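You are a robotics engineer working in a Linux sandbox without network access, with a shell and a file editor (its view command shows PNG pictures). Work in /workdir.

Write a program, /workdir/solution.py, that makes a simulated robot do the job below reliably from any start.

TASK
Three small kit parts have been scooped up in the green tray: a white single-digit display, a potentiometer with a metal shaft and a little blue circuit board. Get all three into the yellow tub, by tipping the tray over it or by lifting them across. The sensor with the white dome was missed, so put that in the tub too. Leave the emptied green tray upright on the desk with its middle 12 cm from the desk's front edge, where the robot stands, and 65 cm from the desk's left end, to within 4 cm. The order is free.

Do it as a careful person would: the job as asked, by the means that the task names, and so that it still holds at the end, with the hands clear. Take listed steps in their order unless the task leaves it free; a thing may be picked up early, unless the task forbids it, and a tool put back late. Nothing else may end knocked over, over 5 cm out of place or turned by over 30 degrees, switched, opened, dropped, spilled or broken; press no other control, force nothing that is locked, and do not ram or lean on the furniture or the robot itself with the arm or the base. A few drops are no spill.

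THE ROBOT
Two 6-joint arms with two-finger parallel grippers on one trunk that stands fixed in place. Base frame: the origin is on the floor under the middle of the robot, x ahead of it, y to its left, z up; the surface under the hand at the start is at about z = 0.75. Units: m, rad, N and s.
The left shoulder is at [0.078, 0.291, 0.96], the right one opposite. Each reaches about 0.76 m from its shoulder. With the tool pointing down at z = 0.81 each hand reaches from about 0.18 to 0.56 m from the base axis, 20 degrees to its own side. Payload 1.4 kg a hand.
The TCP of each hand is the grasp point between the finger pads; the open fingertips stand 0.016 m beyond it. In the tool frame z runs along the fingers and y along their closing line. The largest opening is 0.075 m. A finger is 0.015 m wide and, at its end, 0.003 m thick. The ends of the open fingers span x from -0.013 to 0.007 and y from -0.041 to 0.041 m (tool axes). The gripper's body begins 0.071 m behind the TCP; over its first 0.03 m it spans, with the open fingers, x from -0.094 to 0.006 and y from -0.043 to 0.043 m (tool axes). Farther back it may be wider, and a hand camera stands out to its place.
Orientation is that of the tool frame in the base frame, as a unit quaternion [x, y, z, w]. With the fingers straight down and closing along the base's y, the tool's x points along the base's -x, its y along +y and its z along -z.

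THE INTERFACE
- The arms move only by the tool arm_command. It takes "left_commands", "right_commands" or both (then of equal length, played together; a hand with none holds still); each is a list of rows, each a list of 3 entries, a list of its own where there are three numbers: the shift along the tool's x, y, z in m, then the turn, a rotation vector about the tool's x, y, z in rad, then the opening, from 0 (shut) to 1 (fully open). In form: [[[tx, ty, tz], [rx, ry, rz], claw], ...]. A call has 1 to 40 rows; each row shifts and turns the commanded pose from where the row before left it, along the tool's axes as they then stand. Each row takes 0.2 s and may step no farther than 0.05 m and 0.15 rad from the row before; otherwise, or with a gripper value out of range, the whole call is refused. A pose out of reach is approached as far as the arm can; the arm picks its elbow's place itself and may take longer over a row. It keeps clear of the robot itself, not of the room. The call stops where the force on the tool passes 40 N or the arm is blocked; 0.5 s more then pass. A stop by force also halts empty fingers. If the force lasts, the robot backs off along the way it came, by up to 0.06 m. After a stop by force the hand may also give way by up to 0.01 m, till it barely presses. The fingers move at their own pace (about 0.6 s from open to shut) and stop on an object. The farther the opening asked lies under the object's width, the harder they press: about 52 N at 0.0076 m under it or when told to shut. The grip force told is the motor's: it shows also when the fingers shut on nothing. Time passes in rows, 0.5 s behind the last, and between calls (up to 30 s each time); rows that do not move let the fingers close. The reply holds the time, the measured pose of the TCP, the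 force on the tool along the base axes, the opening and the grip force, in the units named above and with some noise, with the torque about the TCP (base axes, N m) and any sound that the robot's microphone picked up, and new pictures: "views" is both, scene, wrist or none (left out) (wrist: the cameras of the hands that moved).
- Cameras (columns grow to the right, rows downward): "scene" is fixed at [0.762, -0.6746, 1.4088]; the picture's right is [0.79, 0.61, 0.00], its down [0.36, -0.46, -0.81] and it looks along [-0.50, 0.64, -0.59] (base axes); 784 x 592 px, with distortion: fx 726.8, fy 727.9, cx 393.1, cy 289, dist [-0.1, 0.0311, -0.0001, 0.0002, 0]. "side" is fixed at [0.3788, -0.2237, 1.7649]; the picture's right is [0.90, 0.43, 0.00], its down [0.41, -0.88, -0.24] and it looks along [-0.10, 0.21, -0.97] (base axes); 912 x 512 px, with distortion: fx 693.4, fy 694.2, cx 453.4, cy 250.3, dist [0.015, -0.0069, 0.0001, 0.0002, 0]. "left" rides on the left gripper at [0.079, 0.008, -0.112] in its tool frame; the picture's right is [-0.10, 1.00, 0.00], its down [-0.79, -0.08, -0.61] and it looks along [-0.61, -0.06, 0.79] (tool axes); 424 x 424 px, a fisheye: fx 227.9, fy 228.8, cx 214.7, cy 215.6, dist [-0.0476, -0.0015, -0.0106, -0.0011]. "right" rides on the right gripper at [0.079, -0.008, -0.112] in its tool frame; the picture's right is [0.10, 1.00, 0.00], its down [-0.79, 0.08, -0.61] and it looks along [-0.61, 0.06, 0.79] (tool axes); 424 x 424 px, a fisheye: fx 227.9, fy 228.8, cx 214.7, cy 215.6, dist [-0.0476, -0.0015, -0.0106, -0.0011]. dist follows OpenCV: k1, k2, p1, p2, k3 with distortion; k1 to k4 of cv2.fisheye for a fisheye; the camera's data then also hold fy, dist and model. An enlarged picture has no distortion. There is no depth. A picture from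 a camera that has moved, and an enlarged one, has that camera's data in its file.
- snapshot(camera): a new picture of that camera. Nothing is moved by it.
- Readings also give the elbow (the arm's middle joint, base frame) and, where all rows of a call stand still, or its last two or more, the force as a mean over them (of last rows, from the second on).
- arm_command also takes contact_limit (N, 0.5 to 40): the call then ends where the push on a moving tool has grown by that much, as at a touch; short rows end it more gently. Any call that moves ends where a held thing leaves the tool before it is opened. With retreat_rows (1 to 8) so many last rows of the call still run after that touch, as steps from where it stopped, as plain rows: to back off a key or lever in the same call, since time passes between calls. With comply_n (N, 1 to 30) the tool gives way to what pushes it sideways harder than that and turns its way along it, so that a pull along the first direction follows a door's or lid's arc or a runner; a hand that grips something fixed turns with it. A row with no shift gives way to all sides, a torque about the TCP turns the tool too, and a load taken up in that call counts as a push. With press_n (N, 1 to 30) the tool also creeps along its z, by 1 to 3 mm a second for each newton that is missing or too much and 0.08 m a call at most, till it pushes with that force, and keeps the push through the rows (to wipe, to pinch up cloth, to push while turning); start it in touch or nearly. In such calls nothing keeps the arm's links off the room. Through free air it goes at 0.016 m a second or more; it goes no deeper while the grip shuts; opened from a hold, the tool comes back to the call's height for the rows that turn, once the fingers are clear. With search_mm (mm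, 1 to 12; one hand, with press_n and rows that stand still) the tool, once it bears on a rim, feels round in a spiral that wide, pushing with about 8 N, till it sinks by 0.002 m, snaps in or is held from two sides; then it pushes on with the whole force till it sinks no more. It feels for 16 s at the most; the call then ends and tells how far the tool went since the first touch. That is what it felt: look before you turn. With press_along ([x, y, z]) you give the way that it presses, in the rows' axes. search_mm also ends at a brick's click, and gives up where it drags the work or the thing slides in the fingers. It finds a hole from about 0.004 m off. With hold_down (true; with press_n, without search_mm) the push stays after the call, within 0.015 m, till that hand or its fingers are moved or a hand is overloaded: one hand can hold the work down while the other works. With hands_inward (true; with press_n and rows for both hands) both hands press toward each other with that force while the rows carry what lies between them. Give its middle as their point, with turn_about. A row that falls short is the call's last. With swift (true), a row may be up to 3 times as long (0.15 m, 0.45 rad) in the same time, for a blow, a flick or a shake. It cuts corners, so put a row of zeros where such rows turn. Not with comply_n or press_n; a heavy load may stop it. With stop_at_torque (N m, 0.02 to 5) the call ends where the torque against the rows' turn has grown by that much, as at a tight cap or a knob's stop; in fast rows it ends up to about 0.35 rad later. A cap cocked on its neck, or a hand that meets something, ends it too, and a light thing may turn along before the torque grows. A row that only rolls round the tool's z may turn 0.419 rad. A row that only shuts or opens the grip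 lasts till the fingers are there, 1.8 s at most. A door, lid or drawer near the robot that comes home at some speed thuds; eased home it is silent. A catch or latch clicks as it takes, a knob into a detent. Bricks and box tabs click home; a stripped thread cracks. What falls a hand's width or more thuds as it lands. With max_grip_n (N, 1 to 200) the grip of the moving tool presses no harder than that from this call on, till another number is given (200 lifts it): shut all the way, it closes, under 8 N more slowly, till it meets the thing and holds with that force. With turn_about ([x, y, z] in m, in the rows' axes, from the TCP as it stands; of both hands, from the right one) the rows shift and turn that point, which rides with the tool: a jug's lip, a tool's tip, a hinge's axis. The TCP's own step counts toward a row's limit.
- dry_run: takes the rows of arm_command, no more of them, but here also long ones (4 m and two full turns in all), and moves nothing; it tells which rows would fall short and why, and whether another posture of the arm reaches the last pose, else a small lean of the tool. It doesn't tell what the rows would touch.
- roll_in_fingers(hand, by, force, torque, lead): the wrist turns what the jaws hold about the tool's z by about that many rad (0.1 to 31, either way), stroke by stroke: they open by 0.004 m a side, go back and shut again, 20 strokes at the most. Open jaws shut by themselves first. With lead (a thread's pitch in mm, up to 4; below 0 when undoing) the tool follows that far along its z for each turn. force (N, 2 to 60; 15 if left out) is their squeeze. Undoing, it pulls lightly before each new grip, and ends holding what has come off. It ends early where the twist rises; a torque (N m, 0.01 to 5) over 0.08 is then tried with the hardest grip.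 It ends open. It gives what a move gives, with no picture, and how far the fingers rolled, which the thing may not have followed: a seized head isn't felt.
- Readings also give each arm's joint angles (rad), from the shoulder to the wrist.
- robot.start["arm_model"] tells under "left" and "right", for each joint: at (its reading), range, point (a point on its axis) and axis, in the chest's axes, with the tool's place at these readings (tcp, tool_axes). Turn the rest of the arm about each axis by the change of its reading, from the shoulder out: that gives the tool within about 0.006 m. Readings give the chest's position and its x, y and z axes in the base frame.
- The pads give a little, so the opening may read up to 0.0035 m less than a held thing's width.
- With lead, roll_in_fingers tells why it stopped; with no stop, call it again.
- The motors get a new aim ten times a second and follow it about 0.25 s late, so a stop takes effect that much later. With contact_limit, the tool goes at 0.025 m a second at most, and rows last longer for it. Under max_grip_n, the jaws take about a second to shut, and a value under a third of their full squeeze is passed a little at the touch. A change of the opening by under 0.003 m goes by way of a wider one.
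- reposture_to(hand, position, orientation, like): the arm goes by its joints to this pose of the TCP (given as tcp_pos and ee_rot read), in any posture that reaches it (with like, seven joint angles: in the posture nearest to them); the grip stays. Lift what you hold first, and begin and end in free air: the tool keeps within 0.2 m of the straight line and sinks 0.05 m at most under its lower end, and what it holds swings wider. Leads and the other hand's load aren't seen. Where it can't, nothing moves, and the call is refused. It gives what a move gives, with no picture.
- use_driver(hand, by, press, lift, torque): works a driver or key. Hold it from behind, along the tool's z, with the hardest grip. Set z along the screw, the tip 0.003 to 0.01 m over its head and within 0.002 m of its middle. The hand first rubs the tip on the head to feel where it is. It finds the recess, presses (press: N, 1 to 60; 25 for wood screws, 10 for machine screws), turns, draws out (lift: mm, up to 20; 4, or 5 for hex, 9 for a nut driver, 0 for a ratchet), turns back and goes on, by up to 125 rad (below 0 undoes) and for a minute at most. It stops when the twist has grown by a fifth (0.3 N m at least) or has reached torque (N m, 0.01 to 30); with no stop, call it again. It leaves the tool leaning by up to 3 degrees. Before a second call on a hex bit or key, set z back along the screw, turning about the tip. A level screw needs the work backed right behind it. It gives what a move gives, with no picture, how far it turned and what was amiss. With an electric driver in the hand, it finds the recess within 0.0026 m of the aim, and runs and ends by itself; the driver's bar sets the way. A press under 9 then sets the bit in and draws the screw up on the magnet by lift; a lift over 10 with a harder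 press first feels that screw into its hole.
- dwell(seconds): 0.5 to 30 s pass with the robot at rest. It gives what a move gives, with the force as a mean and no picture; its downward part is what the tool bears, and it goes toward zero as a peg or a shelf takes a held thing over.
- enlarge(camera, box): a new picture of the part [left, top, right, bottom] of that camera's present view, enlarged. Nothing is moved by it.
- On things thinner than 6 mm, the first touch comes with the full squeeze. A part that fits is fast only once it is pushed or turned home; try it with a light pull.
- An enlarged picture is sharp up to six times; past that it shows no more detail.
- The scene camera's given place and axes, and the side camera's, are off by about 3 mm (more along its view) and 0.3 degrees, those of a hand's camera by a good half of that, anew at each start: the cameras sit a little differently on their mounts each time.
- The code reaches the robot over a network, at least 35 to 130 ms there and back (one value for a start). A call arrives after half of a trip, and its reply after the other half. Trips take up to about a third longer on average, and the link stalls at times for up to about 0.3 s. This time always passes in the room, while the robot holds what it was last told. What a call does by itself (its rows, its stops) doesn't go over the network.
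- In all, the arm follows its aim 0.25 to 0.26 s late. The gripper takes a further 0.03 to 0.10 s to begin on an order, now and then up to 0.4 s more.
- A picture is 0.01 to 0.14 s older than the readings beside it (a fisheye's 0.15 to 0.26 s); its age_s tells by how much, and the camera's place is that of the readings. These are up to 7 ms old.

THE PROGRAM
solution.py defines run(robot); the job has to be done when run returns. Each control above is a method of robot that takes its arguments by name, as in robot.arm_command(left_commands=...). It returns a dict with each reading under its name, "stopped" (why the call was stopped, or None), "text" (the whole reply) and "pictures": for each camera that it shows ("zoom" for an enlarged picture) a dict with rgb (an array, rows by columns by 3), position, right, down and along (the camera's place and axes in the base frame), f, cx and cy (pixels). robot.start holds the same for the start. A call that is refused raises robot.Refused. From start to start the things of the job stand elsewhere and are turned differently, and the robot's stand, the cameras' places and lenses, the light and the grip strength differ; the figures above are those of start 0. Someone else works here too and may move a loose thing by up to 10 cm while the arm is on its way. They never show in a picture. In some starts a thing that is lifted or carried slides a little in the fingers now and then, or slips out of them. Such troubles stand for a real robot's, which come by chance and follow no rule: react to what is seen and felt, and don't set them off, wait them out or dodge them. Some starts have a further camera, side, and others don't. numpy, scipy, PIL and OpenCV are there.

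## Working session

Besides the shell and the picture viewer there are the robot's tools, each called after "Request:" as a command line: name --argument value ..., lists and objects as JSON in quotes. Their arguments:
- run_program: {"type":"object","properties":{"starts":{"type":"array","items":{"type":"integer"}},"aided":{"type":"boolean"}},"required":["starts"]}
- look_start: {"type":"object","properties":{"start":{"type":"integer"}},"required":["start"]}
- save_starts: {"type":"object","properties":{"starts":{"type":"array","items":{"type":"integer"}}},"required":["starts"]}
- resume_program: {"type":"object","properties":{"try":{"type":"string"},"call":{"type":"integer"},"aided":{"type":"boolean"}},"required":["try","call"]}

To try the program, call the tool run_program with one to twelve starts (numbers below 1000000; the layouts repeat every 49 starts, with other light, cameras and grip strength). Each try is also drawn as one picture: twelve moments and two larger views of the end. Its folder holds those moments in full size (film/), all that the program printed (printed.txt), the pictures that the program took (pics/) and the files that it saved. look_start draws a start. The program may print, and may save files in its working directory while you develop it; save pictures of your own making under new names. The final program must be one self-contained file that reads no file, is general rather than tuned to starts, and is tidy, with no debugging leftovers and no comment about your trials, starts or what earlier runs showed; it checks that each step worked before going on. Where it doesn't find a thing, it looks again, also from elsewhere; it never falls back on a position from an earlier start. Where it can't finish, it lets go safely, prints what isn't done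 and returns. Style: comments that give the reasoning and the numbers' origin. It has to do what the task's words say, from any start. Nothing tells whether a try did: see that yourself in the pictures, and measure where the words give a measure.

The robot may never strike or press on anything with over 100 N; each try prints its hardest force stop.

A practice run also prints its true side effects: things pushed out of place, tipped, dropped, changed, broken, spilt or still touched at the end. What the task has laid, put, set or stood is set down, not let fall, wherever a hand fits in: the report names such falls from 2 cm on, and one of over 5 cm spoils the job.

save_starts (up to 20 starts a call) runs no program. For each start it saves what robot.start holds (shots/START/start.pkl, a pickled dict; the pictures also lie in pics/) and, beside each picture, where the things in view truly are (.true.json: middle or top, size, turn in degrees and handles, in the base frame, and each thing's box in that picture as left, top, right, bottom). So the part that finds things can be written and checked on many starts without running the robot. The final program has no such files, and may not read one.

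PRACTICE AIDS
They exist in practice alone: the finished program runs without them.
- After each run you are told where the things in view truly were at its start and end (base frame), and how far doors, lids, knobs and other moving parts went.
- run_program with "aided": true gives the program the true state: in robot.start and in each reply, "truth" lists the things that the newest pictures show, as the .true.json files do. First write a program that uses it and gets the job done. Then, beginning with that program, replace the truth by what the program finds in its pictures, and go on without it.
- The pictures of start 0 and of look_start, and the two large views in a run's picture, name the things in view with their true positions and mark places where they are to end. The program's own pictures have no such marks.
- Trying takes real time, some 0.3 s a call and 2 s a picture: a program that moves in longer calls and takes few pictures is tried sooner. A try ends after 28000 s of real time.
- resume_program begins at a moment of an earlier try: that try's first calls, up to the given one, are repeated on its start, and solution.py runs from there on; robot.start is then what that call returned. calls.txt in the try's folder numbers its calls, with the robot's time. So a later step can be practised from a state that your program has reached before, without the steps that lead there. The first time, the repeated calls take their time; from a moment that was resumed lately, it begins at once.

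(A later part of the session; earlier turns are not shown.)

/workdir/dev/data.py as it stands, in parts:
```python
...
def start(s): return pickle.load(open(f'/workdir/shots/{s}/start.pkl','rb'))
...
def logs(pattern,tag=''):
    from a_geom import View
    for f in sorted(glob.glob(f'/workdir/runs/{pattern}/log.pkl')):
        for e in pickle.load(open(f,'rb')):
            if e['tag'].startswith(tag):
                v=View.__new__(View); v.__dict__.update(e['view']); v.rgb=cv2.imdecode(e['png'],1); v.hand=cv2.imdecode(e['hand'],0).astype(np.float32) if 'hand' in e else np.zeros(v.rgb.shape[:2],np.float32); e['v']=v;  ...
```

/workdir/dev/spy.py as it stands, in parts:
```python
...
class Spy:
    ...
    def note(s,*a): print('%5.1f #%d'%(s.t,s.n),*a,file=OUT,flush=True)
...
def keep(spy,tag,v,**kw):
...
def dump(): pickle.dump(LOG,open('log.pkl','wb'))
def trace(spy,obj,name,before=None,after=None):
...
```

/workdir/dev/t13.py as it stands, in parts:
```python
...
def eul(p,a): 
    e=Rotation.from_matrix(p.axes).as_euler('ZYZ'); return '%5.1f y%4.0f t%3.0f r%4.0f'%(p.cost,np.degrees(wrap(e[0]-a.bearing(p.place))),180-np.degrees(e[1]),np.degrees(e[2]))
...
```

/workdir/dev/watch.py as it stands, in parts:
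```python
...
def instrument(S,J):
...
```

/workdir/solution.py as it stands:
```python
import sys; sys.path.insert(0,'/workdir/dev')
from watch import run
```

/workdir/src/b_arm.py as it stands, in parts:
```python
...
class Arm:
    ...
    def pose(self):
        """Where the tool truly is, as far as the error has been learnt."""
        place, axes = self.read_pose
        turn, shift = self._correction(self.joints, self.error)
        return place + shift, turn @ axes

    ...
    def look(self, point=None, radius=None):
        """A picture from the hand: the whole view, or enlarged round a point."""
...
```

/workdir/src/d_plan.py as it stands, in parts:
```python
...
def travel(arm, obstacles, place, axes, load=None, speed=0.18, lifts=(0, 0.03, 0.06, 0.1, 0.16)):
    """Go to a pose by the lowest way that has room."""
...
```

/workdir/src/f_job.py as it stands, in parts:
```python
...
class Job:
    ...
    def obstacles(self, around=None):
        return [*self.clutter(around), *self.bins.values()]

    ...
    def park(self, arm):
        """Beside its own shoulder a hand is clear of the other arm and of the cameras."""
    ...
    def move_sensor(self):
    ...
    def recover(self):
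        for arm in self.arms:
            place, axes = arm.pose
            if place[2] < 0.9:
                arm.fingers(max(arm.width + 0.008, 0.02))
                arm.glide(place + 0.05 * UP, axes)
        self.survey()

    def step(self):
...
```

```bash
cd /workdir; cat src/f_job.py
```

```text
from d_plan import *


# ---------------------------------------------------------------- the job

class Job:
    def __init__(self, robot):
        self.robot = robot
        self.arms = [Arm(robot, 'left'), Arm(robot, 'right')]
        self.fixed = {name: View(picture) for name, picture in robot.start['pictures'].items()
                      if name not in ('left', 'right')}
        self.ground = Ground()
        self.bins, self.goal, self.sensor = {}, None, None
        self.parts = None
        self.sensor_done = False
        self.spots, self.shun = [], []
        self.carrier = None

    # What stands in the way

    def clutter(self, around=None):
        cells = WORKSPACE.at(DESK)
        free = np.zeros(cells.shape[:2], bool)
        for known in self.bins.values():
            free |= known.outside(cells) < 0.008
        if around is not None:
            # A thing that is to be taken stands free by at least a finger's thickness.
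            free |= np.linalg.norm((cells - around.middle)[..., :2], axis=-1) < 0.029
        return self.ground.heaps(free)

    def obstacles(self, around=None):
        return [*self.clutter(around), *self.bins.values()]

    # Arms

    def park(self, arm):
        """Beside its own shoulder a hand is clear of the other arm and of the cameras."""
        bearing = arm.outward * np.radians(50)
        place = arm.chain.base * [1, 1, 0] + 0.25 * heading(bearing) + 0.96 * UP
        at, axes = arm.pose
        if arm.span(at) < 0.22 and at[2] > 0.9:
            # Folded so tightly, the hand would sweep its camera through the shoulder.
            arm.glide(at + 0.08 * heading(arm.bearing(at)) + 0.04 * UP, axes, speed=0.12)
        if np.linalg.norm(at - place) > 0.03:
            travel(arm, self.obstacles(), place, tool_axes(bearing, np.radians(20)))

    def use(self, arm):
        """Give one arm the room, and learn its errors if they are not known yet."""
        for other in self.arms:
            if other is not arm:
                self.park(other)
        if not arm.sightings:
            self.park(arm)
            arm.check_eye()
            for kind in (TUB, TRAY):
                self.inspect(arm, kind)
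                self.ground.add(arm.look())

    def look_from_above(self, arm, point, turn=0.0):
        plan = plan_look(arm, self.obstacles(), point, turn)
        if plan.place is None:
            raise Trouble(f'the {arm.side} hand cannot get over what it is to look at')
        arm.opening = plan.opening
        travel(arm, self.obstacles(), plan.place, plan.axes)

    # Tray and tub

    def survey(self):
        """With the arms out of the way, find tray and tub from the fixed cameras."""
        for arm in self.arms:
            self.park(arm)
        self.fixed = {name: take_picture(self.robot, name) for name in self.fixed}
        for kind in (TRAY, TUB):
            best = 0.3
            for name, view in self.fixed.items():
                guess = find_bin(view, kind)
                box = guess and view.box_around(guess.middle, kind.length / 2 + 0.04)
                if box:
                    turn, shift, share = fit_rim(take_picture(self.robot, name, box), guess, level=True)
                    if share > best:
                        best, self.bins[kind] = share, Bin(kind, guess.middle + shift, guess.yaw + turn[2])
                if best > 0.7:
                    break

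    def inspect(self, arm, kind, turn=0.0):
        """Look closely at a bin, learning both its place and the arm's error. Gives the
        picture, with its camera set exactly to the bin."""
        for _ in range(3):
            known = self.bins[kind]
            self.look_from_above(arm, known.middle, turn)
            view = arm.look(known.middle, kind.length / 2 + 0.04)
            guess = find_bin(view, kind)
            turned, shift, share = fit_rim(view, guess, level=False) if guess else (0, 0, 0)
            if share < 0.5:
                self.search(arm, kind)
                continue
            middle, axes = guess.middle + shift, rot(turned) @ guess.axes
            yaw = np.arctan2(axes[1, 0], axes[0, 0])
            twist = wrap(known.yaw - yaw, kind.period)
            slack = 1.0 if arm.sightings else 3.0
            unmoved = (np.linalg.norm(middle - known.middle) < 0.014 * slack
                       and abs(twist) < np.radians(4) * slack)
            true = Bin(kind, known.middle, yaw + twist) if unmoved else Bin(kind, middle, yaw)
            place, tool = arm.pose
            righting = true.axes @ axes.T
            doubt = np.array([0.008, 0.008, 0.02, 0.004, 0.004, 0.001])
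            if not unmoved:
                doubt[2:5] = 1.0
            arm.learn(righting, true.middle + righting @ (place - middle) - place, doubt)
            change = arm.pose[1] @ tool.T
            long_side = change @ axes[:, 0]
            found = Bin(kind, arm.pose[0] + change @ (middle - place),
                        np.arctan2(long_side[1], long_side[0]))
            view.move(found.axes @ axes.T, found.middle - middle, middle)
            self.bins[kind] = found
            return view
        raise Trouble(f'the {kind.name} was not seen from close by')

    def search(self, arm, kind):
        """Find a bin that is not where it was."""
        found = find_bin(arm.look(), kind)
        if not found:
            raise Trouble(f'the {kind.name} is out of sight')
        self.bins[kind] = found

    def glance(self, arm, kind):
        """Check a bin's place from where the hand is; tells how far it was off."""
        known = self.bins[kind]
        view = arm.look(known.middle, kind.length / 2 + 0.03)
        for guess in (known, None):
            guess = guess or find_bin(view, kind)
            turned, shift, share = fit_rim(view, guess, level=True) if guess else (0, 0, 0)
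            if share > 0.35:
                self.bins[kind] = Bin(kind, guess.middle + shift, guess.yaw + turned[2])
                break
        else:
            self.search(arm, kind)
        found = self.bins[kind]
        return (np.linalg.norm(found.middle - known.middle)
                + kind.length / 2 * abs(wrap(found.yaw - known.yaw, kind.period)))

    def hover(self, arm, plan, obstacles):
        arm.opening = plan.opening
        travel(arm, obstacles, plan.place + HOVER * UP, plan.axes)

    def approach(self, arm, plan, back):
        """Come in two stages, so that the hand is in line before it is among things. If
        it then stays well short, it has met something."""
        arm.glide(plan.place + back, plan.axes)
        arm.settle(plan.place + back, plan.axes, within=0.0015, tries=3)
        arm.glide(plan.place, plan.axes, speed=0.03)
        return arm.settle(plan.place, plan.axes, tries=2) < 0.007

    def carried(self, plan, before):
        """A plan that has gone along with the tray since it stood as `before`."""
        now = self.bins[TRAY]
        turn = rot(UP * wrap(now.yaw - before.yaw, TRAY.period))
        return plan._replace(place=now.middle + turn @ (plan.place - before.middle), axes=turn @ plan.axes)

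    def shift_tray(self):
        def plans(arm):
            return plan_shift(arm, [*self.clutter(), self.bins[TUB]], self.parts or [],
                              self.bins[TRAY], self.goal)

        arm = min(self.arms, key=lambda arm: plans(arm)[0].cost + 8 * arm.span(self.goal))
        self.use(arm)
        self.parts = parts_in_tray(self.inspect(arm, TRAY), self.bins[TRAY])
        pinch, end = plans(arm)
        if pinch.place is None:
            raise Trouble('the tray is out of reach')
        self.hover(arm, pinch, self.obstacles())
        tray = self.bins[TRAY]
        if self.glance(arm, TRAY) > 0.012:
            return
        pinch, tray = self.carried(pinch, tray), self.bins[TRAY]
        if not self.approach(arm, pinch, -0.02 * pinch.axes[:, 2]):
            raise Trouble("the fingers did not get over the tray's wall")
        if not 0.0004 < arm.fingers(0.0, max_grip_n=35) < 0.005:
            raise Trouble("the fingers do not hold the tray's wall")
        rim = tray.rim()[0][::3]
        load = (np.vstack([rim, rim - 0.016 * UP]) - pinch.place) @ pinch.axes
        arm.glide(pinch.place + 0.008 * UP, pinch.axes, speed=0.03)
        travel(arm, [self.clutter()[1], self.bins[TUB]], end.place + 0.008 * UP, end.axes, load, speed=0.07)
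        arm.glide(end.place, end.axes, speed=0.03)
        arm.settle(end.place, end.axes, within=0.003, tries=2)
        turn = end.axes @ pinch.axes.T
        self.bins[TRAY] = Bin(TRAY, end.place + turn @ (tray.middle - pinch.place),
                              tray.yaw + rotvec(turn)[2])
        arm.fingers(pinch.opening)
        arm.glide(end.place + HOVER * UP, end.axes)

    # Small things

    def best_arm(self, thing):
        """The arm that can both take a thing there and set it down in the tub."""
        load = PAD + 0.012 * np.vstack([np.eye(3), -np.eye(3)])

        def cost(arm):
            return (plan_grasp(arm, self.obstacles(thing), thing).cost
                    + plan_release(arm, self.obstacles(), self.bins[TUB], load, 0.034, 0.012).cost
                    + 8 * arm.span(thing.middle))

        return min(self.arms, key=cost)

    def move_part(self):
        if self.carrier is None:
            chart = Chart(self.bins[TRAY].middle, 0.02, 0.002)
            disc = np.linalg.norm(chart.xy - self.bins[TRAY].middle[:2], axis=-1) < 0.012
            self.carrier = self.best_arm(Part(chart, disc, DESK + WALL))
        arm = self.carrier
        self.use(arm)
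        self.parts = parts_in_tray(self.inspect(arm, TRAY), self.bins[TRAY])
        if not self.parts:
            return
        tray, obstacles = self.bins[TRAY], self.obstacles()
        plan, part = min(((plan_grasp(arm, obstacles + [p for p in self.parts if p is not part],
                                      part, self.shun), part) for part in self.parts),
                         key=lambda option: option[0].cost)
        if plan.place is None:
            raise Trouble('the parts are out of reach')
        self.hover(arm, plan, obstacles)
        if self.glance(arm, TRAY) < 0.012:
            load = (part.cloud - plan.place) @ plan.axes
            self.deliver(arm, self.pick(arm, self.carried(plan, tray), load))

    def find_sensor(self, camera, view, look):
        """Enlarge the likeliest places of a whole picture until one shows the sensor."""
        for place in sensor_candidates(view, 6):
            zoom = look(place)
            sensor = fit_sensor(zoom, place, 0.012)
            if sensor.likeness > 0.45:
                sensor.middle = zoom.on_plane(zoom.project(sensor.middle), Sensor.STANDING)
                return sensor
        return None

    def locate_sensor(self):
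        self.survey()
        for name, view in self.fixed.items():
            found = self.find_sensor(name, view, lambda place: take_picture(
                self.robot, name, view.box_around(place, 0.04)))
            if found:
                return found
        raise Trouble('the sensor was not found')

    def sight_sensor(self, arm):
        """Measure the sensor from the hand; tells how far it was from where it was known."""
        known = self.sensor
        found = fit_sensor(arm.look(known.middle, 0.04), known.middle, 0.022)
        if found.likeness < 0.35:
            self.sensor = None
            raise Trouble('the sensor is not where it was')
        shift = np.r_[known.middle[:2], Sensor.STANDING] - found.middle
        slack = 0.004 if np.linalg.norm(shift) < 0.02 else 1.0
        place = arm.pose[0]
        arm.learn(np.eye(3), shift, np.array([1, 1, 1, slack, slack, 0.001]))
        found.middle = found.middle + arm.pose[0] - place
        self.sensor = found
        return np.linalg.norm(shift) + 0.016 * abs(wrap(found.yaw - known.yaw, np.pi))

    def move_sensor(self):
        self.sensor = self.sensor or self.locate_sensor()
        arm = self.best_arm(self.sensor)
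        self.use(arm)
        self.look_from_above(arm, self.sensor.middle)
        self.sight_sensor(arm)
        for _ in range(3):
            before = self.sensor
            plan = plan_grasp(arm, self.obstacles(before), before, self.shun)
            if plan.place is None:
                raise Trouble('the sensor is out of reach')
            self.hover(arm, plan, self.obstacles(before))
            if self.sight_sensor(arm) < 0.005:
                break
        plan = plan._replace(place=plan.place + self.sensor.middle - before.middle)
        load = self.pick(arm, plan, (self.sensor.cloud - plan.place) @ plan.axes)
        self.sensor = None
        self.deliver(arm, load)
        self.sensor_done = True

    def pick(self, arm, plan, load):
        """Pinch and lift a thing whose points are given in tool axes."""
        self.shun.append(plan.axes[:, 1])
        if not self.approach(arm, plan, -0.02 * plan.axes[:, 2]):
            raise Trouble('the fingers met something on their way in')
        if arm.fingers(0.0, max_grip_n=20) < 0.003:
            raise Trouble('the fingers caught nothing')
        arm.glide(plan.place + 0.03 * UP, plan.axes)
        if arm.width < 0.003:
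            raise Trouble('the thing did not come along')
        self.shun.clear()
        return load[::len(load) // 60 + 1]

    def deliver(self, arm, load):
        gap = 0.014 if self.spots else 0.007

        def release():
            plan = plan_release(arm, self.obstacles(), self.bins[TUB], load, arm.width + 0.009, gap, self.spots)
            if plan.place is None:
                raise Trouble('the tub is out of reach')
            return plan

        plan = release()
        for _ in range(4):
            travel(arm, self.obstacles(), plan.place + (0.062 - gap) * UP, plan.axes, load, speed=0.12)
            off = self.glance(arm, TUB)
            if off > 0.0015:
                plan = release()
            if off < 0.008:
                break
        else:
            raise Trouble('the tub does not stay in one place')
        travel(arm, self.obstacles(), plan.place + (0.058 - gap) * UP, plan.axes, load, speed=0.08)
        self.approach(arm, plan, (0.052 - gap) * UP)
        if arm.width < 0.003:
            raise Trouble('the thing has slipped out')
        arm.fingers(plan.opening)
        self.spots.append(np.r_[(plan.place + plan.axes @ load.mean(0))[:2], self.bins[TUB].middle[2]])
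        arm.glide(plan.place + 0.06 * UP, plan.axes)

    def recover(self):
        for arm in self.arms:
            place, axes = arm.pose
            if place[2] < 0.9:
                arm.fingers(max(arm.width + 0.008, 0.02))
                arm.glide(place + 0.05 * UP, axes)
        self.survey()

    def step(self):
        if not self.bins:
            self.survey()
            for view in self.fixed.values():
                self.ground.add(view)
        elif self.goal is None:
            self.find_goal()
        elif np.linalg.norm((self.bins[TRAY].middle - self.goal)[:2]) > 0.022:
            self.shift_tray()
        elif self.parts != []:
            self.move_part()
        elif not self.sensor_done:
            self.move_sensor()
        else:
            return True
```

```bash
cd /workdir; cat dev/spy.py dev/watch.py dev/data.py; cat dev/t23.py
```

```text
"""Development harness: records truth, pictures and moves; not part of the final program."""
import sys; sys.path.insert(0,'/workdir/src'); sys.path.insert(0,'/workdir/dev')
import pickle,time,traceback,warnings,numpy as np,cv2
warnings.simplefilter('ignore'); np.set_printoptions(suppress=True,linewidth=200,precision=4)
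OUT=open('notes.txt','w'); LOG=[]
KEY=('parts tray','spent cell tub','motion sensor','single-digit display','potentiometer','motor driver board')
class Spy:
    def __init__(s,robot,side=True):
        s.robot=robot; s.start=dict(robot.start); s.T={}; s.t=0; s.n=0; s.Refused=robot.Refused; s.upd(robot.start)
        if not side: s.start['pictures']={k:v for k,v in s.start['pictures'].items() if k!='side'}
    def upd(s,r):
        s.t=r.get('time',s.t)
        for t in r.get('truth',[]):
            n=t['name']; c=np.array(t.get('centre',t.get('top')))
            if n in KEY and n in s.T and np.linalg.norm((c-s.T[n]['c'])[:2])>.003: s.note('   MOVED',n,s.T[n]['c'],'->',c,t.get('yaw'),t.get('tilt'))
            s.T[n]=dict(t,c=c)
    def note(s,*a): print('%5.1f #%d'%(s.t,s.n),*a,file=OUT,flush=True)
    def __getattr__(s,name):
        f=getattr(s.robot,name)
        def call(**kw):
            r=f(**kw); s.n+=1; s.upd(r)
            if name=='arm_command':
                ex=[l for l in r['text'].split('\n') if not l.startswith(('left_','right_','chest','time','left joints','right joints'))]
                if ex or r['stopped']: s.note('   TEXT',r['stopped'],ex)
                for side in('left','right'):
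                    if side+'_commands' in kw and np.linalg.norm(r[side+'_contact_force'])>18: s.note('   FORCE',r[side+'_contact_force'],r[side+'_tcp_pos'])
            return r
        return call
def keep(spy,tag,v,**kw):
    d={k:np.copy(x) if isinstance(x,np.ndarray) else x for k,x in v.__dict__.items() if k not in('rgb','colours','hand')}
    LOG.append(dict(tag=tag,n=spy.n,png=cv2.imencode('.png',v.rgb)[1],view=d,hand=cv2.imencode('.png',np.uint8(v.hand>.1))[1],T={k:spy.T[k] for k in KEY+('desk',) if k in spy.T},**kw))
def dump(): pickle.dump(LOG,open('log.pkl','wb'))
def trace(spy,obj,name,before=None,after=None):
    f=getattr(obj,name)
    def g(*a,**k):
        if before: before(*a,**k)
        r=f(*a,**k)
        if after: after(r,*a,**k)
        return r
    setattr(obj,name,g)
from spy import *
import f_job,d_plan
from f_job import *
from t13 import eul
from data import deskf
def instrument(S,J):
    T=S.T; mm=lambda x:(np.asarray(x)*1000).round(1)
    def err(k):
        t=T.get(KEY[0] if k is TRAY else KEY[1]); b=J.bins.get(k)
        if not b: return ['none']
        if not t: return [b.middle[:2].round(3),np.degrees(b.yaw).round(1)]
        return mm((b.middle-t['c'])[:2]),np.degrees(wrap(b.yaw-np.radians(t['yaw']),k.period)).round(1)
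    def insp(r,arm,k,*a): S.note('inspect',arm.side,k.name,*err(k),np.degrees(arm.error[:6]).round(1),mm(arm.error[6:]).round()); keep(S,'inspect '+k.name,r,bin=(J.bins[k].middle,J.bins[k].yaw))
    trace(S,J,'inspect',after=insp)
    trace(S,J,'glance',after=lambda r,arm,k:S.note('glance',k.name,mm(r),*err(k)))
    def surv(r):
        S.note('survey',*err(TRAY),*err(TUB))
        for c,v in J.fixed.items(): keep(S,'parked '+c,v)
    trace(S,J,'survey',after=surv)
    trace(S,J,'search',before=lambda arm,k:S.note('SEARCH',k.name))
    trace(S,J,'approach',after=lambda r,arm,p,*a:S.note('approach',arm.side,r,eul(p,arm),'o',mm(p.opening),'err',mm(arm.pose[0]-p.place)))
    trace(S,J,'sight_sensor',after=lambda r,arm:S.note('sight',mm(r),round(J.sensor.likeness,2),J.sensor.middle,np.degrees(J.sensor.yaw).round()))
    for n in('shift_tray','move_part','move_sensor','find_goal','recover','move_stray','final_check'):
        if hasattr(J,n): trace(S,J,n,before=lambda *a,n=n:S.note('==',n))
    for a in J.arms:
        trace(S,a,'fingers',after=lambda r,o,**k:S.note('  fingers',round(o,4),r))
        trace(S,a,'check_eye',after=lambda r,a=a:S.note('  eye',a.side,r,mm(a.eye_error)))
        trace(S,a,'look',after=lambda r,*p,a=a:keep(S,('zoom ' if p else 'wide ')+a.side,r,pose=a.pose,at=p))
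    if not hasattr(f_job,'_fs'):
        f_job._fs=f_job.fit_sensor
        def fs(v,near,r):
            x=f_job._fs(v,near,r); S.note('  fit_sensor',near,round(x.likeness,2)); keep(S,'sensor',v,near=near,r=r); return x
        f_job.fit_sensor=fs
        f_job._pt=f_job.parts_in_tray
        def pt(v,t):
            x=f_job._pt(v,t); S.note('  parts',[int(p.area*1e6) for p in x]); return x
        f_job.parts_in_tray=pt
def run(robot):
    S=Spy(robot); J=Job(S); T=S.T
    def find_goal():
        a=J.arms[0]; J.use(a); J.goal=deskf(T)(.28,.1); yaw=np.radians(T['desk']['yaw']+180)-.2; b=min(yaw,np.radians(55))
        travel(a,J.obstacles(),a.chain.base*[1,1,0]+heading(b)*.3+UP*1.12,tool_axes(yaw,np.radians(18))); keep(S,'lookout',a.look())
    J.find_goal=find_goal; instrument(S,J); bad=0
    try:
        for _ in range(20):
            try:
                if J.step(): break
            except Trouble as e:
                S.note('TROUBLE',e); print('TROUBLE',e); J.recover(); bad+=1
                if bad>3: break
        J.survey(); keep(S,'tub end',J.inspect(J.carrier,TUB)); J.park(J.carrier)
    except Exception: S.note(traceback.format_exc()); print('CRASH')
    dump()
import sys,json,pickle,glob; sys.path.insert(0,'/workdir/src'); sys.path.insert(0,'/workdir/dev')
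import numpy as np,cv2
from mont import mont
np.set_printoptions(suppress=True,linewidth=200,precision=4)
def start(s): return pickle.load(open(f'/workdir/shots/{s}/start.pkl','rb'))
def truth(s):
    T={}
    for f in glob.glob(f'/workdir/shots/{s}/pics/*.true.json'):
        d=json.load(open(f))
        for t in (d if isinstance(d,list) else d.get('things',d.get('truth'))): T.setdefault(t['name'],dict(t,c=np.array(t.get('centre',t.get('top')))))
    return T
def deskf(T):
    d=T['desk']; a=np.radians(d['yaw']+90); R=np.array([[np.cos(a),-np.sin(a),0],[np.sin(a),np.cos(a),0],[0,0,1]])
    return lambda x,y,z=.75: np.stack(np.broadcast_arrays(np.asarray(x)-.65,np.asarray(y)+.2,z),-1)@R.T+[d['c'][0],d['c'][1],0]
def logs(pattern,tag=''):
    from a_geom import View
    for f in sorted(glob.glob(f'/workdir/runs/{pattern}/log.pkl')):
        for e in pickle.load(open(f,'rb')):
            if e['tag'].startswith(tag):
                v=View.__new__(View); v.__dict__.update(e['view']); v.rgb=cv2.imdecode(e['png'],1); v.hand=cv2.imdecode(e['hand'],0).astype(np.float32) if 'hand' in e else np.zeros(v.rgb.shape[:2],np.float32); e['v']=v; e['run']=f.split('/')[-2]; yield e
from t13 import *
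import warnings; warnings.simplefilter('ignore')
for s in map(int,sys.argv[1:]):
    t0=time.time();st=start(s);T=truth(s);f=deskf(T); a=Arm(R_(st),'right'); y0=np.radians(T['desk']['yaw']+90)
    S=Sensor(np.r_[f(.619,-.107,.7623),y0+np.radians(-34)],1); G=Ground(); G.add(View(st['pictures']['scene']));G.add(View(st['pictures']['side']))
    gs=plan_grasp(a,G.heaps(np.linalg.norm((WORKSPACE.at(0)-S.middle)[...,:2],axis=-1)<.029),S)
    H=HANDS['right'][0]; cam=(H[H[:,0]>.06]@gs.axes.T+gs.place)[:,2].min()
    print('%2d'%s,eul(gs,a),'o%.0f'%(gs.opening*1000),'%.0fs'%(time.time()-t0),((S.core-gs.place)@gs.axes*1000).round(1),'cam %.3f'%cam)
```

View /workdir/start0/pics/000_scene.png

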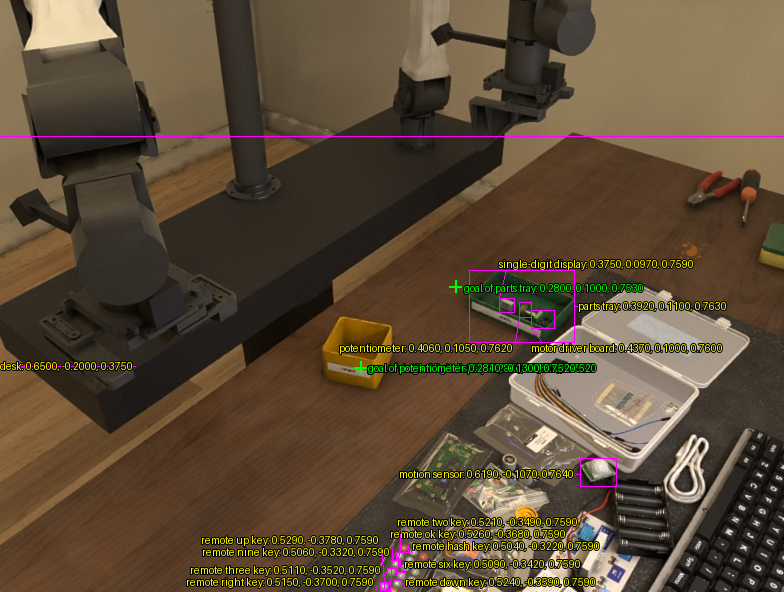

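```bash
cd /workdir/dev; cat mont.py; cat t13.py | head -30; cat ../runs/013_start8/notes.txt | cut -c1-200; cat > t31.py <<'E'
from data import *
ims=[e['v'].rgb[...,::-1] for e in logs('013*','lookout')]
cv2.imwrite('/tmp/a.png',np.hstack([cv2.resize(i,None,fx=1.5,fy=1.5) for i in ims]))
E
python t31.py
```

```text
import cv2,numpy as np,sys
def mont(files,out,cols,scale=1.0,labels=None):
    ims=[cv2.imread(f) if isinstance(f,str) else f for f in files]
    ims=[cv2.resize(i,None,fx=scale,fy=scale,interpolation=cv2.INTER_AREA if scale<1 else cv2.INTER_CUBIC) for i in ims]
    h=max(i.shape[0] for i in ims);w=max(i.shape[1] for i in ims)
    rows=(len(ims)+cols-1)//cols
    M=np.zeros((h*rows,w*cols,3),np.uint8)
    for k,i in enumerate(ims):
        y,x=(k//cols)*h,(k%cols)*w
        M[y:y+i.shape[0],x:x+i.shape[1]]=i
        if labels: cv2.putText(M,str(labels[k]),(x+4,y+16),0,0.55,(0,255,255),2)
    cv2.imwrite(out,M)
if __name__=='__main__':
    cam=sys.argv[1]; ss=[int(a) for a in sys.argv[2:]]
    mont([f'shots/{s}/pics/000_{cam}.png' for s in ss],'pics/m.png',3,0.7,ss)
from data import *
from d_plan import *
import time
def box(c,yaw,L,W,H,z0):
    x,y,z=grid(np.arange(-L/2,L/2+1e-4,.002),np.arange(-W/2,W/2+1e-4,.002),np.arange(0,H,.003)); return np.c_[x,y,z]@rot(UP*yaw).T+[c[0],c[1],z0]
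def rect(chart,c,yaw,L,W): return (abs((chart.xy-c[:2])@rot(UP*yaw)[:2,:2])<[L/2,W/2]).all(-1)
def clutter(T):
    f=deskf(T); y0=np.radians(T['desk']['yaw']+90); W=WORKSPACE; D=np.radians
    low=rect(W,f(.53,-.109),y0,.1,.08)|rect(W,f(.479,-.214),y0,.075,.127)|rect(W,f(.553,-.199),y0,.08,.067)|rect(W,f(.683,-.123),y0+D(27),.068,.062)|rect(W,f(.56,-.28),y0,.2,.16)
    return [Heap(W,low,.77),Heap(W,rect(W,f(.572,.001),y0+D(-7),.188,.15)|rect(W,f(.592,.164),y0+D(-7),.188,.17),.789)]
def eul(p,a): 
    e=Rotation.from_matrix(p.axes).as_euler('ZYZ'); return '%5.1f y%4.0f t%3.0f r%4.0f'%(p.cost,np.degrees(wrap(e[0]-a.bearing(p.place))),180-np.degrees(e[1]),np.degrees(e[2]))
class R_:
    def __init__(s,st): s.start=st
if __name__=='__main__':
  import warnings; warnings.simplefilter('ignore')
  for s in map(int,sys.argv[1:]):
    t0=time.time();st=start(s);T=truth(s);f=deskf(T); arms=[Arm(R_(st),x) for x in('left','right')]
    tray=Bin(TRAY,T['parts tray']['c'],np.radians(T['parts tray']['yaw'])); tub=Bin(TUB,T['spent cell tub']['c'],np.radians(T['spent cell tub']['yaw']))
    ob=clutter(T); goal=f(.28,.1); y0=np.radians(T['desk']['yaw']+90); t2=Bin(TRAY,goal,tray.yaw)
    sens=box(f(.619,-.107),y0+np.radians(-34),.024,.032,.02,.752); board=box(f(.325,.09),y0,.028,.022,.013,.753)
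    for a in arms:
        sh=plan_shift(a,ob+[tub],[],tray,goal)[0]; g=plan_grasp(a,ob+[tub,t2],board,.753); gs=plan_grasp(a,ob+[tub,t2],sens,.752)
        load=box([0,0],0,.028,.022,.013,.002); r=plan_release(a,ob+[tub,t2],tub,load,.03,.014)
        print('%2d'%s,a.side[0],' | '.join(n+' '+(eul(p,a) if p.place is not None else ' '*21) for n,p in(('shift',sh),('board',g),('sens',gs),('rel',r))),'%.0fs'%(time.time()-t0))
  6.5 #6 survey [-5.2 -1. ] -0.4 [-5.8 -0.3] -0.2
  6.5 #6 == find_goal
 10.7 #8   eye left True [-1.4  0.6 -1.9]
 16.6 #11 inspect left yellow tub [-8.2  2.7] -0.5 [ 0.   1.1  0.4  4.3 -0.2  3.9] [ 13. -14.   2.]
 23.5 #16 inspect left green tray [ -8.2 -12.8] 0.4 [ 0.3  0.1  0.5  2.5 -1.5  4.7] [11. -7. -2.]
 31.9 #21 == shift_tray
 38.7 #24 inspect left green tray [ -8.5 -12.4] 0.3 [ 0.  -0.1  0.3  1.9 -1.6  4.9] [ 6. -6. -3.]
 38.7 #24   parts [523, 266, 217]
 43.5 #27 glance green tray 4.8 [ -4.4 -11.2] 0.8
 47.8 #30 approach left True   0.2 y   8 t 15 r  -0 o 20.0 err [ 0.6  1.  -0.7]
 49.8 #31   fingers 0.0 0.0008
 51.1 #32    MOVED motor driver board [0.537 0.201 0.761] -> [0.533 0.202 0.763] -90.0 0
 51.1 #32    MOVED single-digit display [0.475 0.198 0.76 ] -> [0.471 0.198 0.763] -89.0 0
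 51.1 #32    MOVED potentiometer [0.506 0.206 0.762] -> [0.502 0.207 0.765] -90.0 0
 51.1 #32    MOVED parts tray [0.493 0.212 0.764] -> [0.488 0.212 0.767] 0.0 0
 53.9 #33    MOVED motor driver board [0.533 0.202 0.763] -> [0.428 0.202 0.767] -90.0 1
 53.9 #33    MOVED single-digit display [0.471 0.198 0.763] -> [0.366 0.2   0.767] -90.0 1
 53.9 #33    MOVED potentiometer [0.502 0.207 0.765] -> [0.397 0.208 0.769] -90.0 1
 53.9 #33    MOVED parts tray [0.488 0.212 0.767] -> [0.384 0.213 0.771] 0.0 1
 56.8 #35   fingers 0.02 0.02
 58.6 #36 == move_part
 64.8 #39 inspect left green tray [ -6.3 -10.7] 0.3 [ 0.1  0.7  0.1  0.5 -1.7  5. ] [ 2. -3.  3.]
 64.8 #39   parts [500, 267, 218]
 70.1 #42 glance green tray 2.5 [-4.1 -9.6] 0.3
 74.9 #46 approach left True   0.8 y  23 t 10 r   0 o 28.7 err [-0.4 -0.  -1.3]
 77.6 #47   fingers 0.0 0.0136
 79.2 #48    MOVED single-digit display [0.366 0.197 0.758] -> [0.363 0.198 0.787] -88.0 1
 83.2 #49    MOVED single-digit display [0.363 0.198 0.787] -> [0.364 0.086 0.818] -134.0 2
 84.3 #51 glance yellow tub 12.3 [-4.8 -8.2] 0.8
 86.5 #52    MOVED single-digit display [0.364 0.086 0.818] -> [0.373 0.071 0.819] -136.0 5
 87.7 #54 glance yellow tub 0.5 [-4.7 -8.7] 0.8
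 92.4 #57 approach left True   0.1 y  -7 t 15 r   0 o 22.6 err [-0.8  0.  -0.5]
 94.3 #58   fingers 0.0226 0.0224
 96.5 #59 == move_part
100.3 #62 inspect left green tray [-5.4 -8.5] 0.6 [ 0.1  1.   0.2 -0.2 -1.7  5. ] [-1. -2.  6.]
100.3 #62   parts [500, 270]
105.8 #65 glance green tray 2.4 [-4.1 -9.5] 0.0
109.1 #67 approach left True   1.0 y  15 t 20 r   0 o 35.4 err [ 0.6  0.6 -0.5]
111.7 #68   fingers 0.0 0.0208
113.3 #69    MOVED motor driver board [0.429 0.203 0.758] -> [0.425 0.204 0.786] -92.0 0
113.3 #69    MOVED potentiometer [0.398 0.207 0.76 ] -> [0.395 0.208 0.76 ] -93.0 0
117.5 #70    MOVED motor driver board [0.425 0.204 0.786] -> [0.365 0.079 0.818] -135.0 15
118.7 #72 glance yellow tub 0.7 [-5.2 -9. ] 0.6
123.0 #75 approach left True   2.2 y  -8 t  5 r   0 o 29.8 err [ 0.  -0.1  0.4]
124.9 #76    MOVED motor driver board [0.366 0.078 0.772] -> [0.365 0.082 0.758] -129.0 0
124.9 #76    MOVED single-digit display [0.373 0.069 0.758] -> [0.383 0.061 0.758] -141.0 0
124.9 #76   fingers 0.0298 0.03
127.1 #77 == move_part
130.9 #80 inspect left green tray [-5.1 -8.4] 0.5 [ 0.2  1.   0.2 -0.7 -1.7  5. ] [-3. -1.  7.]
130.9 #80   parts [263]
137.6 #83 glance green tray 0.6 [-5.5 -8.8] 0.6
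141.3 #85 approach left True   1.9 y -61 t 14 r   0 o 37.8 err [ 0.5  0.6 -0.2]
143.9 #86   fingers 0.0 0.0244
150.8 #88    MOVED potentiometer [0.395 0.209 0.789] -> [0.383 0.063 0.819] -52.0 16
151.9 #90 glance yellow tub 1.5 [ -5.8 -10.3] 0.7
156.1 #93 approach left True   5.7 y  -0 t 25 r  -0 o 33.4 err [ 1.  -0.9  0.6]
157.9 #94   fingers 0.0334 0.0332
160.2 #95 == move_part
164.0 #98 inspect left green tray [-5.5 -8.1] 0.6 [ 0.1  1.1  0.3 -1.  -1.7  5. ] [-4. -1.  8.]
164.0 #98   parts []
164.0 #98 == move_sensor
169.0 #103 survey [-4.7  0.1] -0.5 [-5.7 -0.3] -0.2
169.0 #104   fit_sensor [ 0.713  -0.011   0.7623] 0.66
182.5 #106   eye right True [ 1.1  0.4 -4.6]
189.0 #109 inspect right yellow tub [-5.  -0.1] -0.3 [ 0.5  0.1  0.1 -0.5  2.3 -1.9] [-5. -1. -3.]
194.9 #114 inspect right green tray [-4.9  1. ] -0.6 [ 0.4  0.3  0.1 -0.2  2.4 -2.3] [-5.  0. -3.]
202.8 #119   fit_sensor [ 0.7134 -0.0087  0.7623] 0.76
202.8 #119 sight 7.9 0.76 [ 0.7133 -0.0115  0.7633] 146.0
209.0 #122   fit_sensor [ 0.7133 -0.0115  0.7633] 0.65
209.0 #122 sight 1.3 0.65 [ 0.7132 -0.0119  0.762 ] 145.0
216.3 #128 approach right True  22.6 y  15 t 54 r -30 o 37.9 err [-1.2 -1.  -2.4]
220.2 #129   fingers 0.0 0.0
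220.2 #129 TROUBLE the fingers caught nothing
220.2 #129 == recover
222.0 #130   fingers 0.02 0.02
229.5 #136 survey [-4.7  0.1] -0.5 [-5.7 -0.3] -0.1
229.5 #136 == move_sensor
243.7 #139   fit_sensor [ 0.7132 -0.0119  0.762 ] 0.71
243.7 #139 sight 12.5 0.71 [ 0.7127 -0.0068  0.7641] 163.0
250.4 #142   fit_sensor [ 0.7127 -0.0068  0.7641] 0.6
250.4 #142 sight 7.8 0.6 [ 0.7164 -0.0106  0.7614] 158.0
255.9 #145   fit_sensor [ 0.7164 -0.0106  0.7614] 0.43
255.9 #145 sight 4.6 0.43 [ 0.7157 -0.0077  0.762 ] 162.0
261.4 #149 approach right True  30.5 y  22 t 56 r -30 o 34.5 err [-0.2 -0.5 -0.8]
264.9 #150    MOVED motion sensor [ 0.721 -0.005  0.764] -> [ 0.726 -0.007  0.764] -17.0 0
264.9 #150   fingers 0.0 0.0
264.9 #150 TROUBLE the fingers caught nothing
264.9 #150 == recover
266.9 #151   fingers 0.02 0.02
274.4 #157 survey [-4.8  0.1] -0.5 [-5.7 -0.3] -0.1
274.4 #157 == move_sensor
288.1 #160   fit_sensor [ 0.7157 -0.0077  0.762 ] 0.74
288.1 #160 sight 4.4 0.74 [ 0.7136 -0.0095  0.7651] 162.0
295.9 #163   fit_sensor [ 0.7136 -0.0095  0.7651] 0.46
295.9 #163 sight 13.9 0.46 [ 0.7161 -0.0172  0.7639] -3.0
303.5 #166   fit_sensor [ 0.7161 -0.0172  0.7639] 0.69
303.5 #166 sight 16.9 0.69 [ 0.7151 -0.0063  0.7628] 162.0
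308.8 #169   fit_sensor [ 0.7151 -0.0063  0.7628] 0.73
308.8 #169 sight 6.4 0.73 [ 0.7198 -0.0087  0.7619] 164.0
317.8 #176 approach right False  35.3 y  -7 t 52 r  45 o 38.3 err [-6.9 -2.5 -7.5]
317.8 #176 TROUBLE the fingers met something on their way in
317.8 #176 == recover
319.6 #177   fingers 0.0468 0.0468
327.2 #183 survey [-4.8  0.1] -0.5 [-5.8 -0.3] -0.2
327.2 #183 == move_sensor
339.9 #186   fit_sensor [ 0.7198 -0.0087  0.7619] 0.76
339.9 #186 sight 5.4 0.76 [ 0.7155 -0.0089  0.7634] 166.0
347.0 #189   fit_sensor [ 0.7155 -0.0089  0.7634] 0.58
347.0 #189 sight 8.7 0.58 [ 0.7213 -0.0105  0.7602] 160.0
351.6 #192   fit_sensor [ 0.7213 -0.0105  0.7602] 0.44
351.6 #192 sight 21.4 0.44 [0.732  0.0056 0.7546] 162.0
355.7 #195   fit_sensor [0.732  0.0056 0.7546] 0.51
355.7 #195 sight 14.6 0.51 [ 0.7241 -0.0031  0.7608] 158.0
363.7 #202 approach right True  68.3 y  23 t 60 r -45 o 34.2 err [0.5 0.8 2.1]
367.0 #203    MOVED motion sensor [ 0.726 -0.007  0.764] -> [ 0.732 -0.004  0.764] -4.0 0
367.0 #203   fingers 0.0 0.0
367.0 #203 TROUBLE the fingers caught nothing
367.0 #203 == recover
368.8 #204   fingers 0.02 0.02
376.9 #210 survey [-4.8  0.1] -0.5 [-5.7 -0.3] -0.2
376.9 #214 survey [-4.8  0.1] -0.5 [-5.5 -0.2] -0.2
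389.3 #217 inspect left yellow tub [-6.9 -8.8] 0.4 [ 0.3  1.   0.3 -1.1 -1.7  5.1] [-4.  2.  7.]
```

View /tmp/a.png

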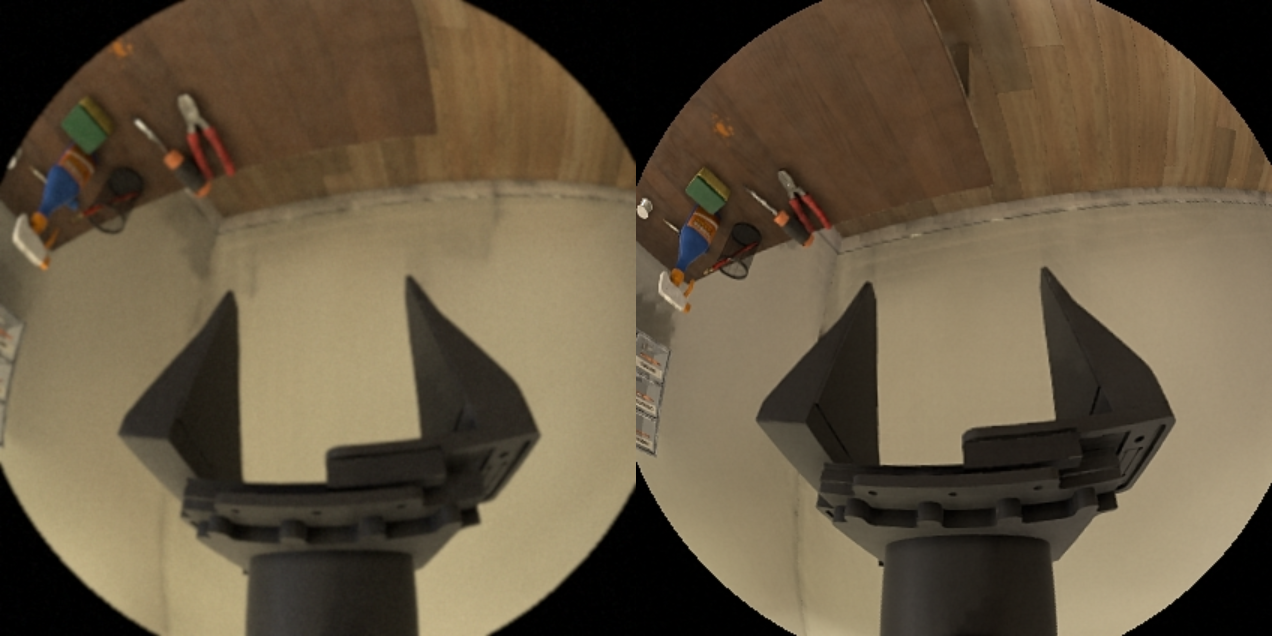

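```bash
cd /workdir/dev; cat > sens.py <<'E'
from watch import *
def run(robot):
    S=Spy(robot); J=Job(S); T=S.T; instrument(S,J); mm=lambda x:(np.asarray(x)*1000).round(1)
    def deliver(arm,load):
        keep(S,'held',arm.look(arm.pose[0],.05)); print('HELD w',arm.width,T['motion sensor']['c'],T['motion sensor'].get('tilt'))
        p,ax=arm.pose; J.cur=(p,ax)
        travel(arm,J.obstacles(),p+.05*UP,ax,load,speed=.12); J.park(arm); keep(S,'held2',arm.look(arm.pose[0],.05)); print('  parked w',arm.width,T['motion sensor']['c'])
    J.deliver=deliver
    for a in J.arms:
        def pre(o,a=a,**k):
            if o==0:
                v=a.look(a.pose[0]+.012*a.pose[1][:,2],.04); keep(S,'before',v); f=f_job._fs(v,J.sensor.middle,.012)
                print('  before: core in tool',mm((f.core-a.pose[0])@a.pose[1]),'planned',mm((J.sensor.core-a.pose[0])@a.pose[1]),round(f.likeness,2))
        trace(S,a,'fingers',before=pre)
    trace(S,J,'approach',after=lambda r,arm,p,*a:print('  approach',arm.side,r,eul(p,arm),'o',mm(p.opening),'err',mm(arm.pose[0]-p.place)))
    try:
        J.step()
        for _ in range(2):
            try: J.move_sensor(); break
            except Trouble as e: S.note('TROUBLE',e); print('TROUBLE',e); J.recover()
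    except Exception: S.note(traceback.format_exc()); print('CRASH')
    dump()
E
cd ..; echo "import sys; sys.path.insert(0,'/workdir/dev')
from sens import run" > solution.py; python - <<'E'
import sys; sys.path.insert(0,'dev')
from data import *
m=start(8)['arm_model']['right']; print(np.array(m['range']))
E
```

```text
[[-2.5831  3.0194]
 [-1.5359  2.0595]
 [ 0.      0.    ]
 [ 0.0349  3.0543]
 [-1.5359  1.5359]
 [ 0.0349  3.1067]
 [-2.0595  2.0595]]
```

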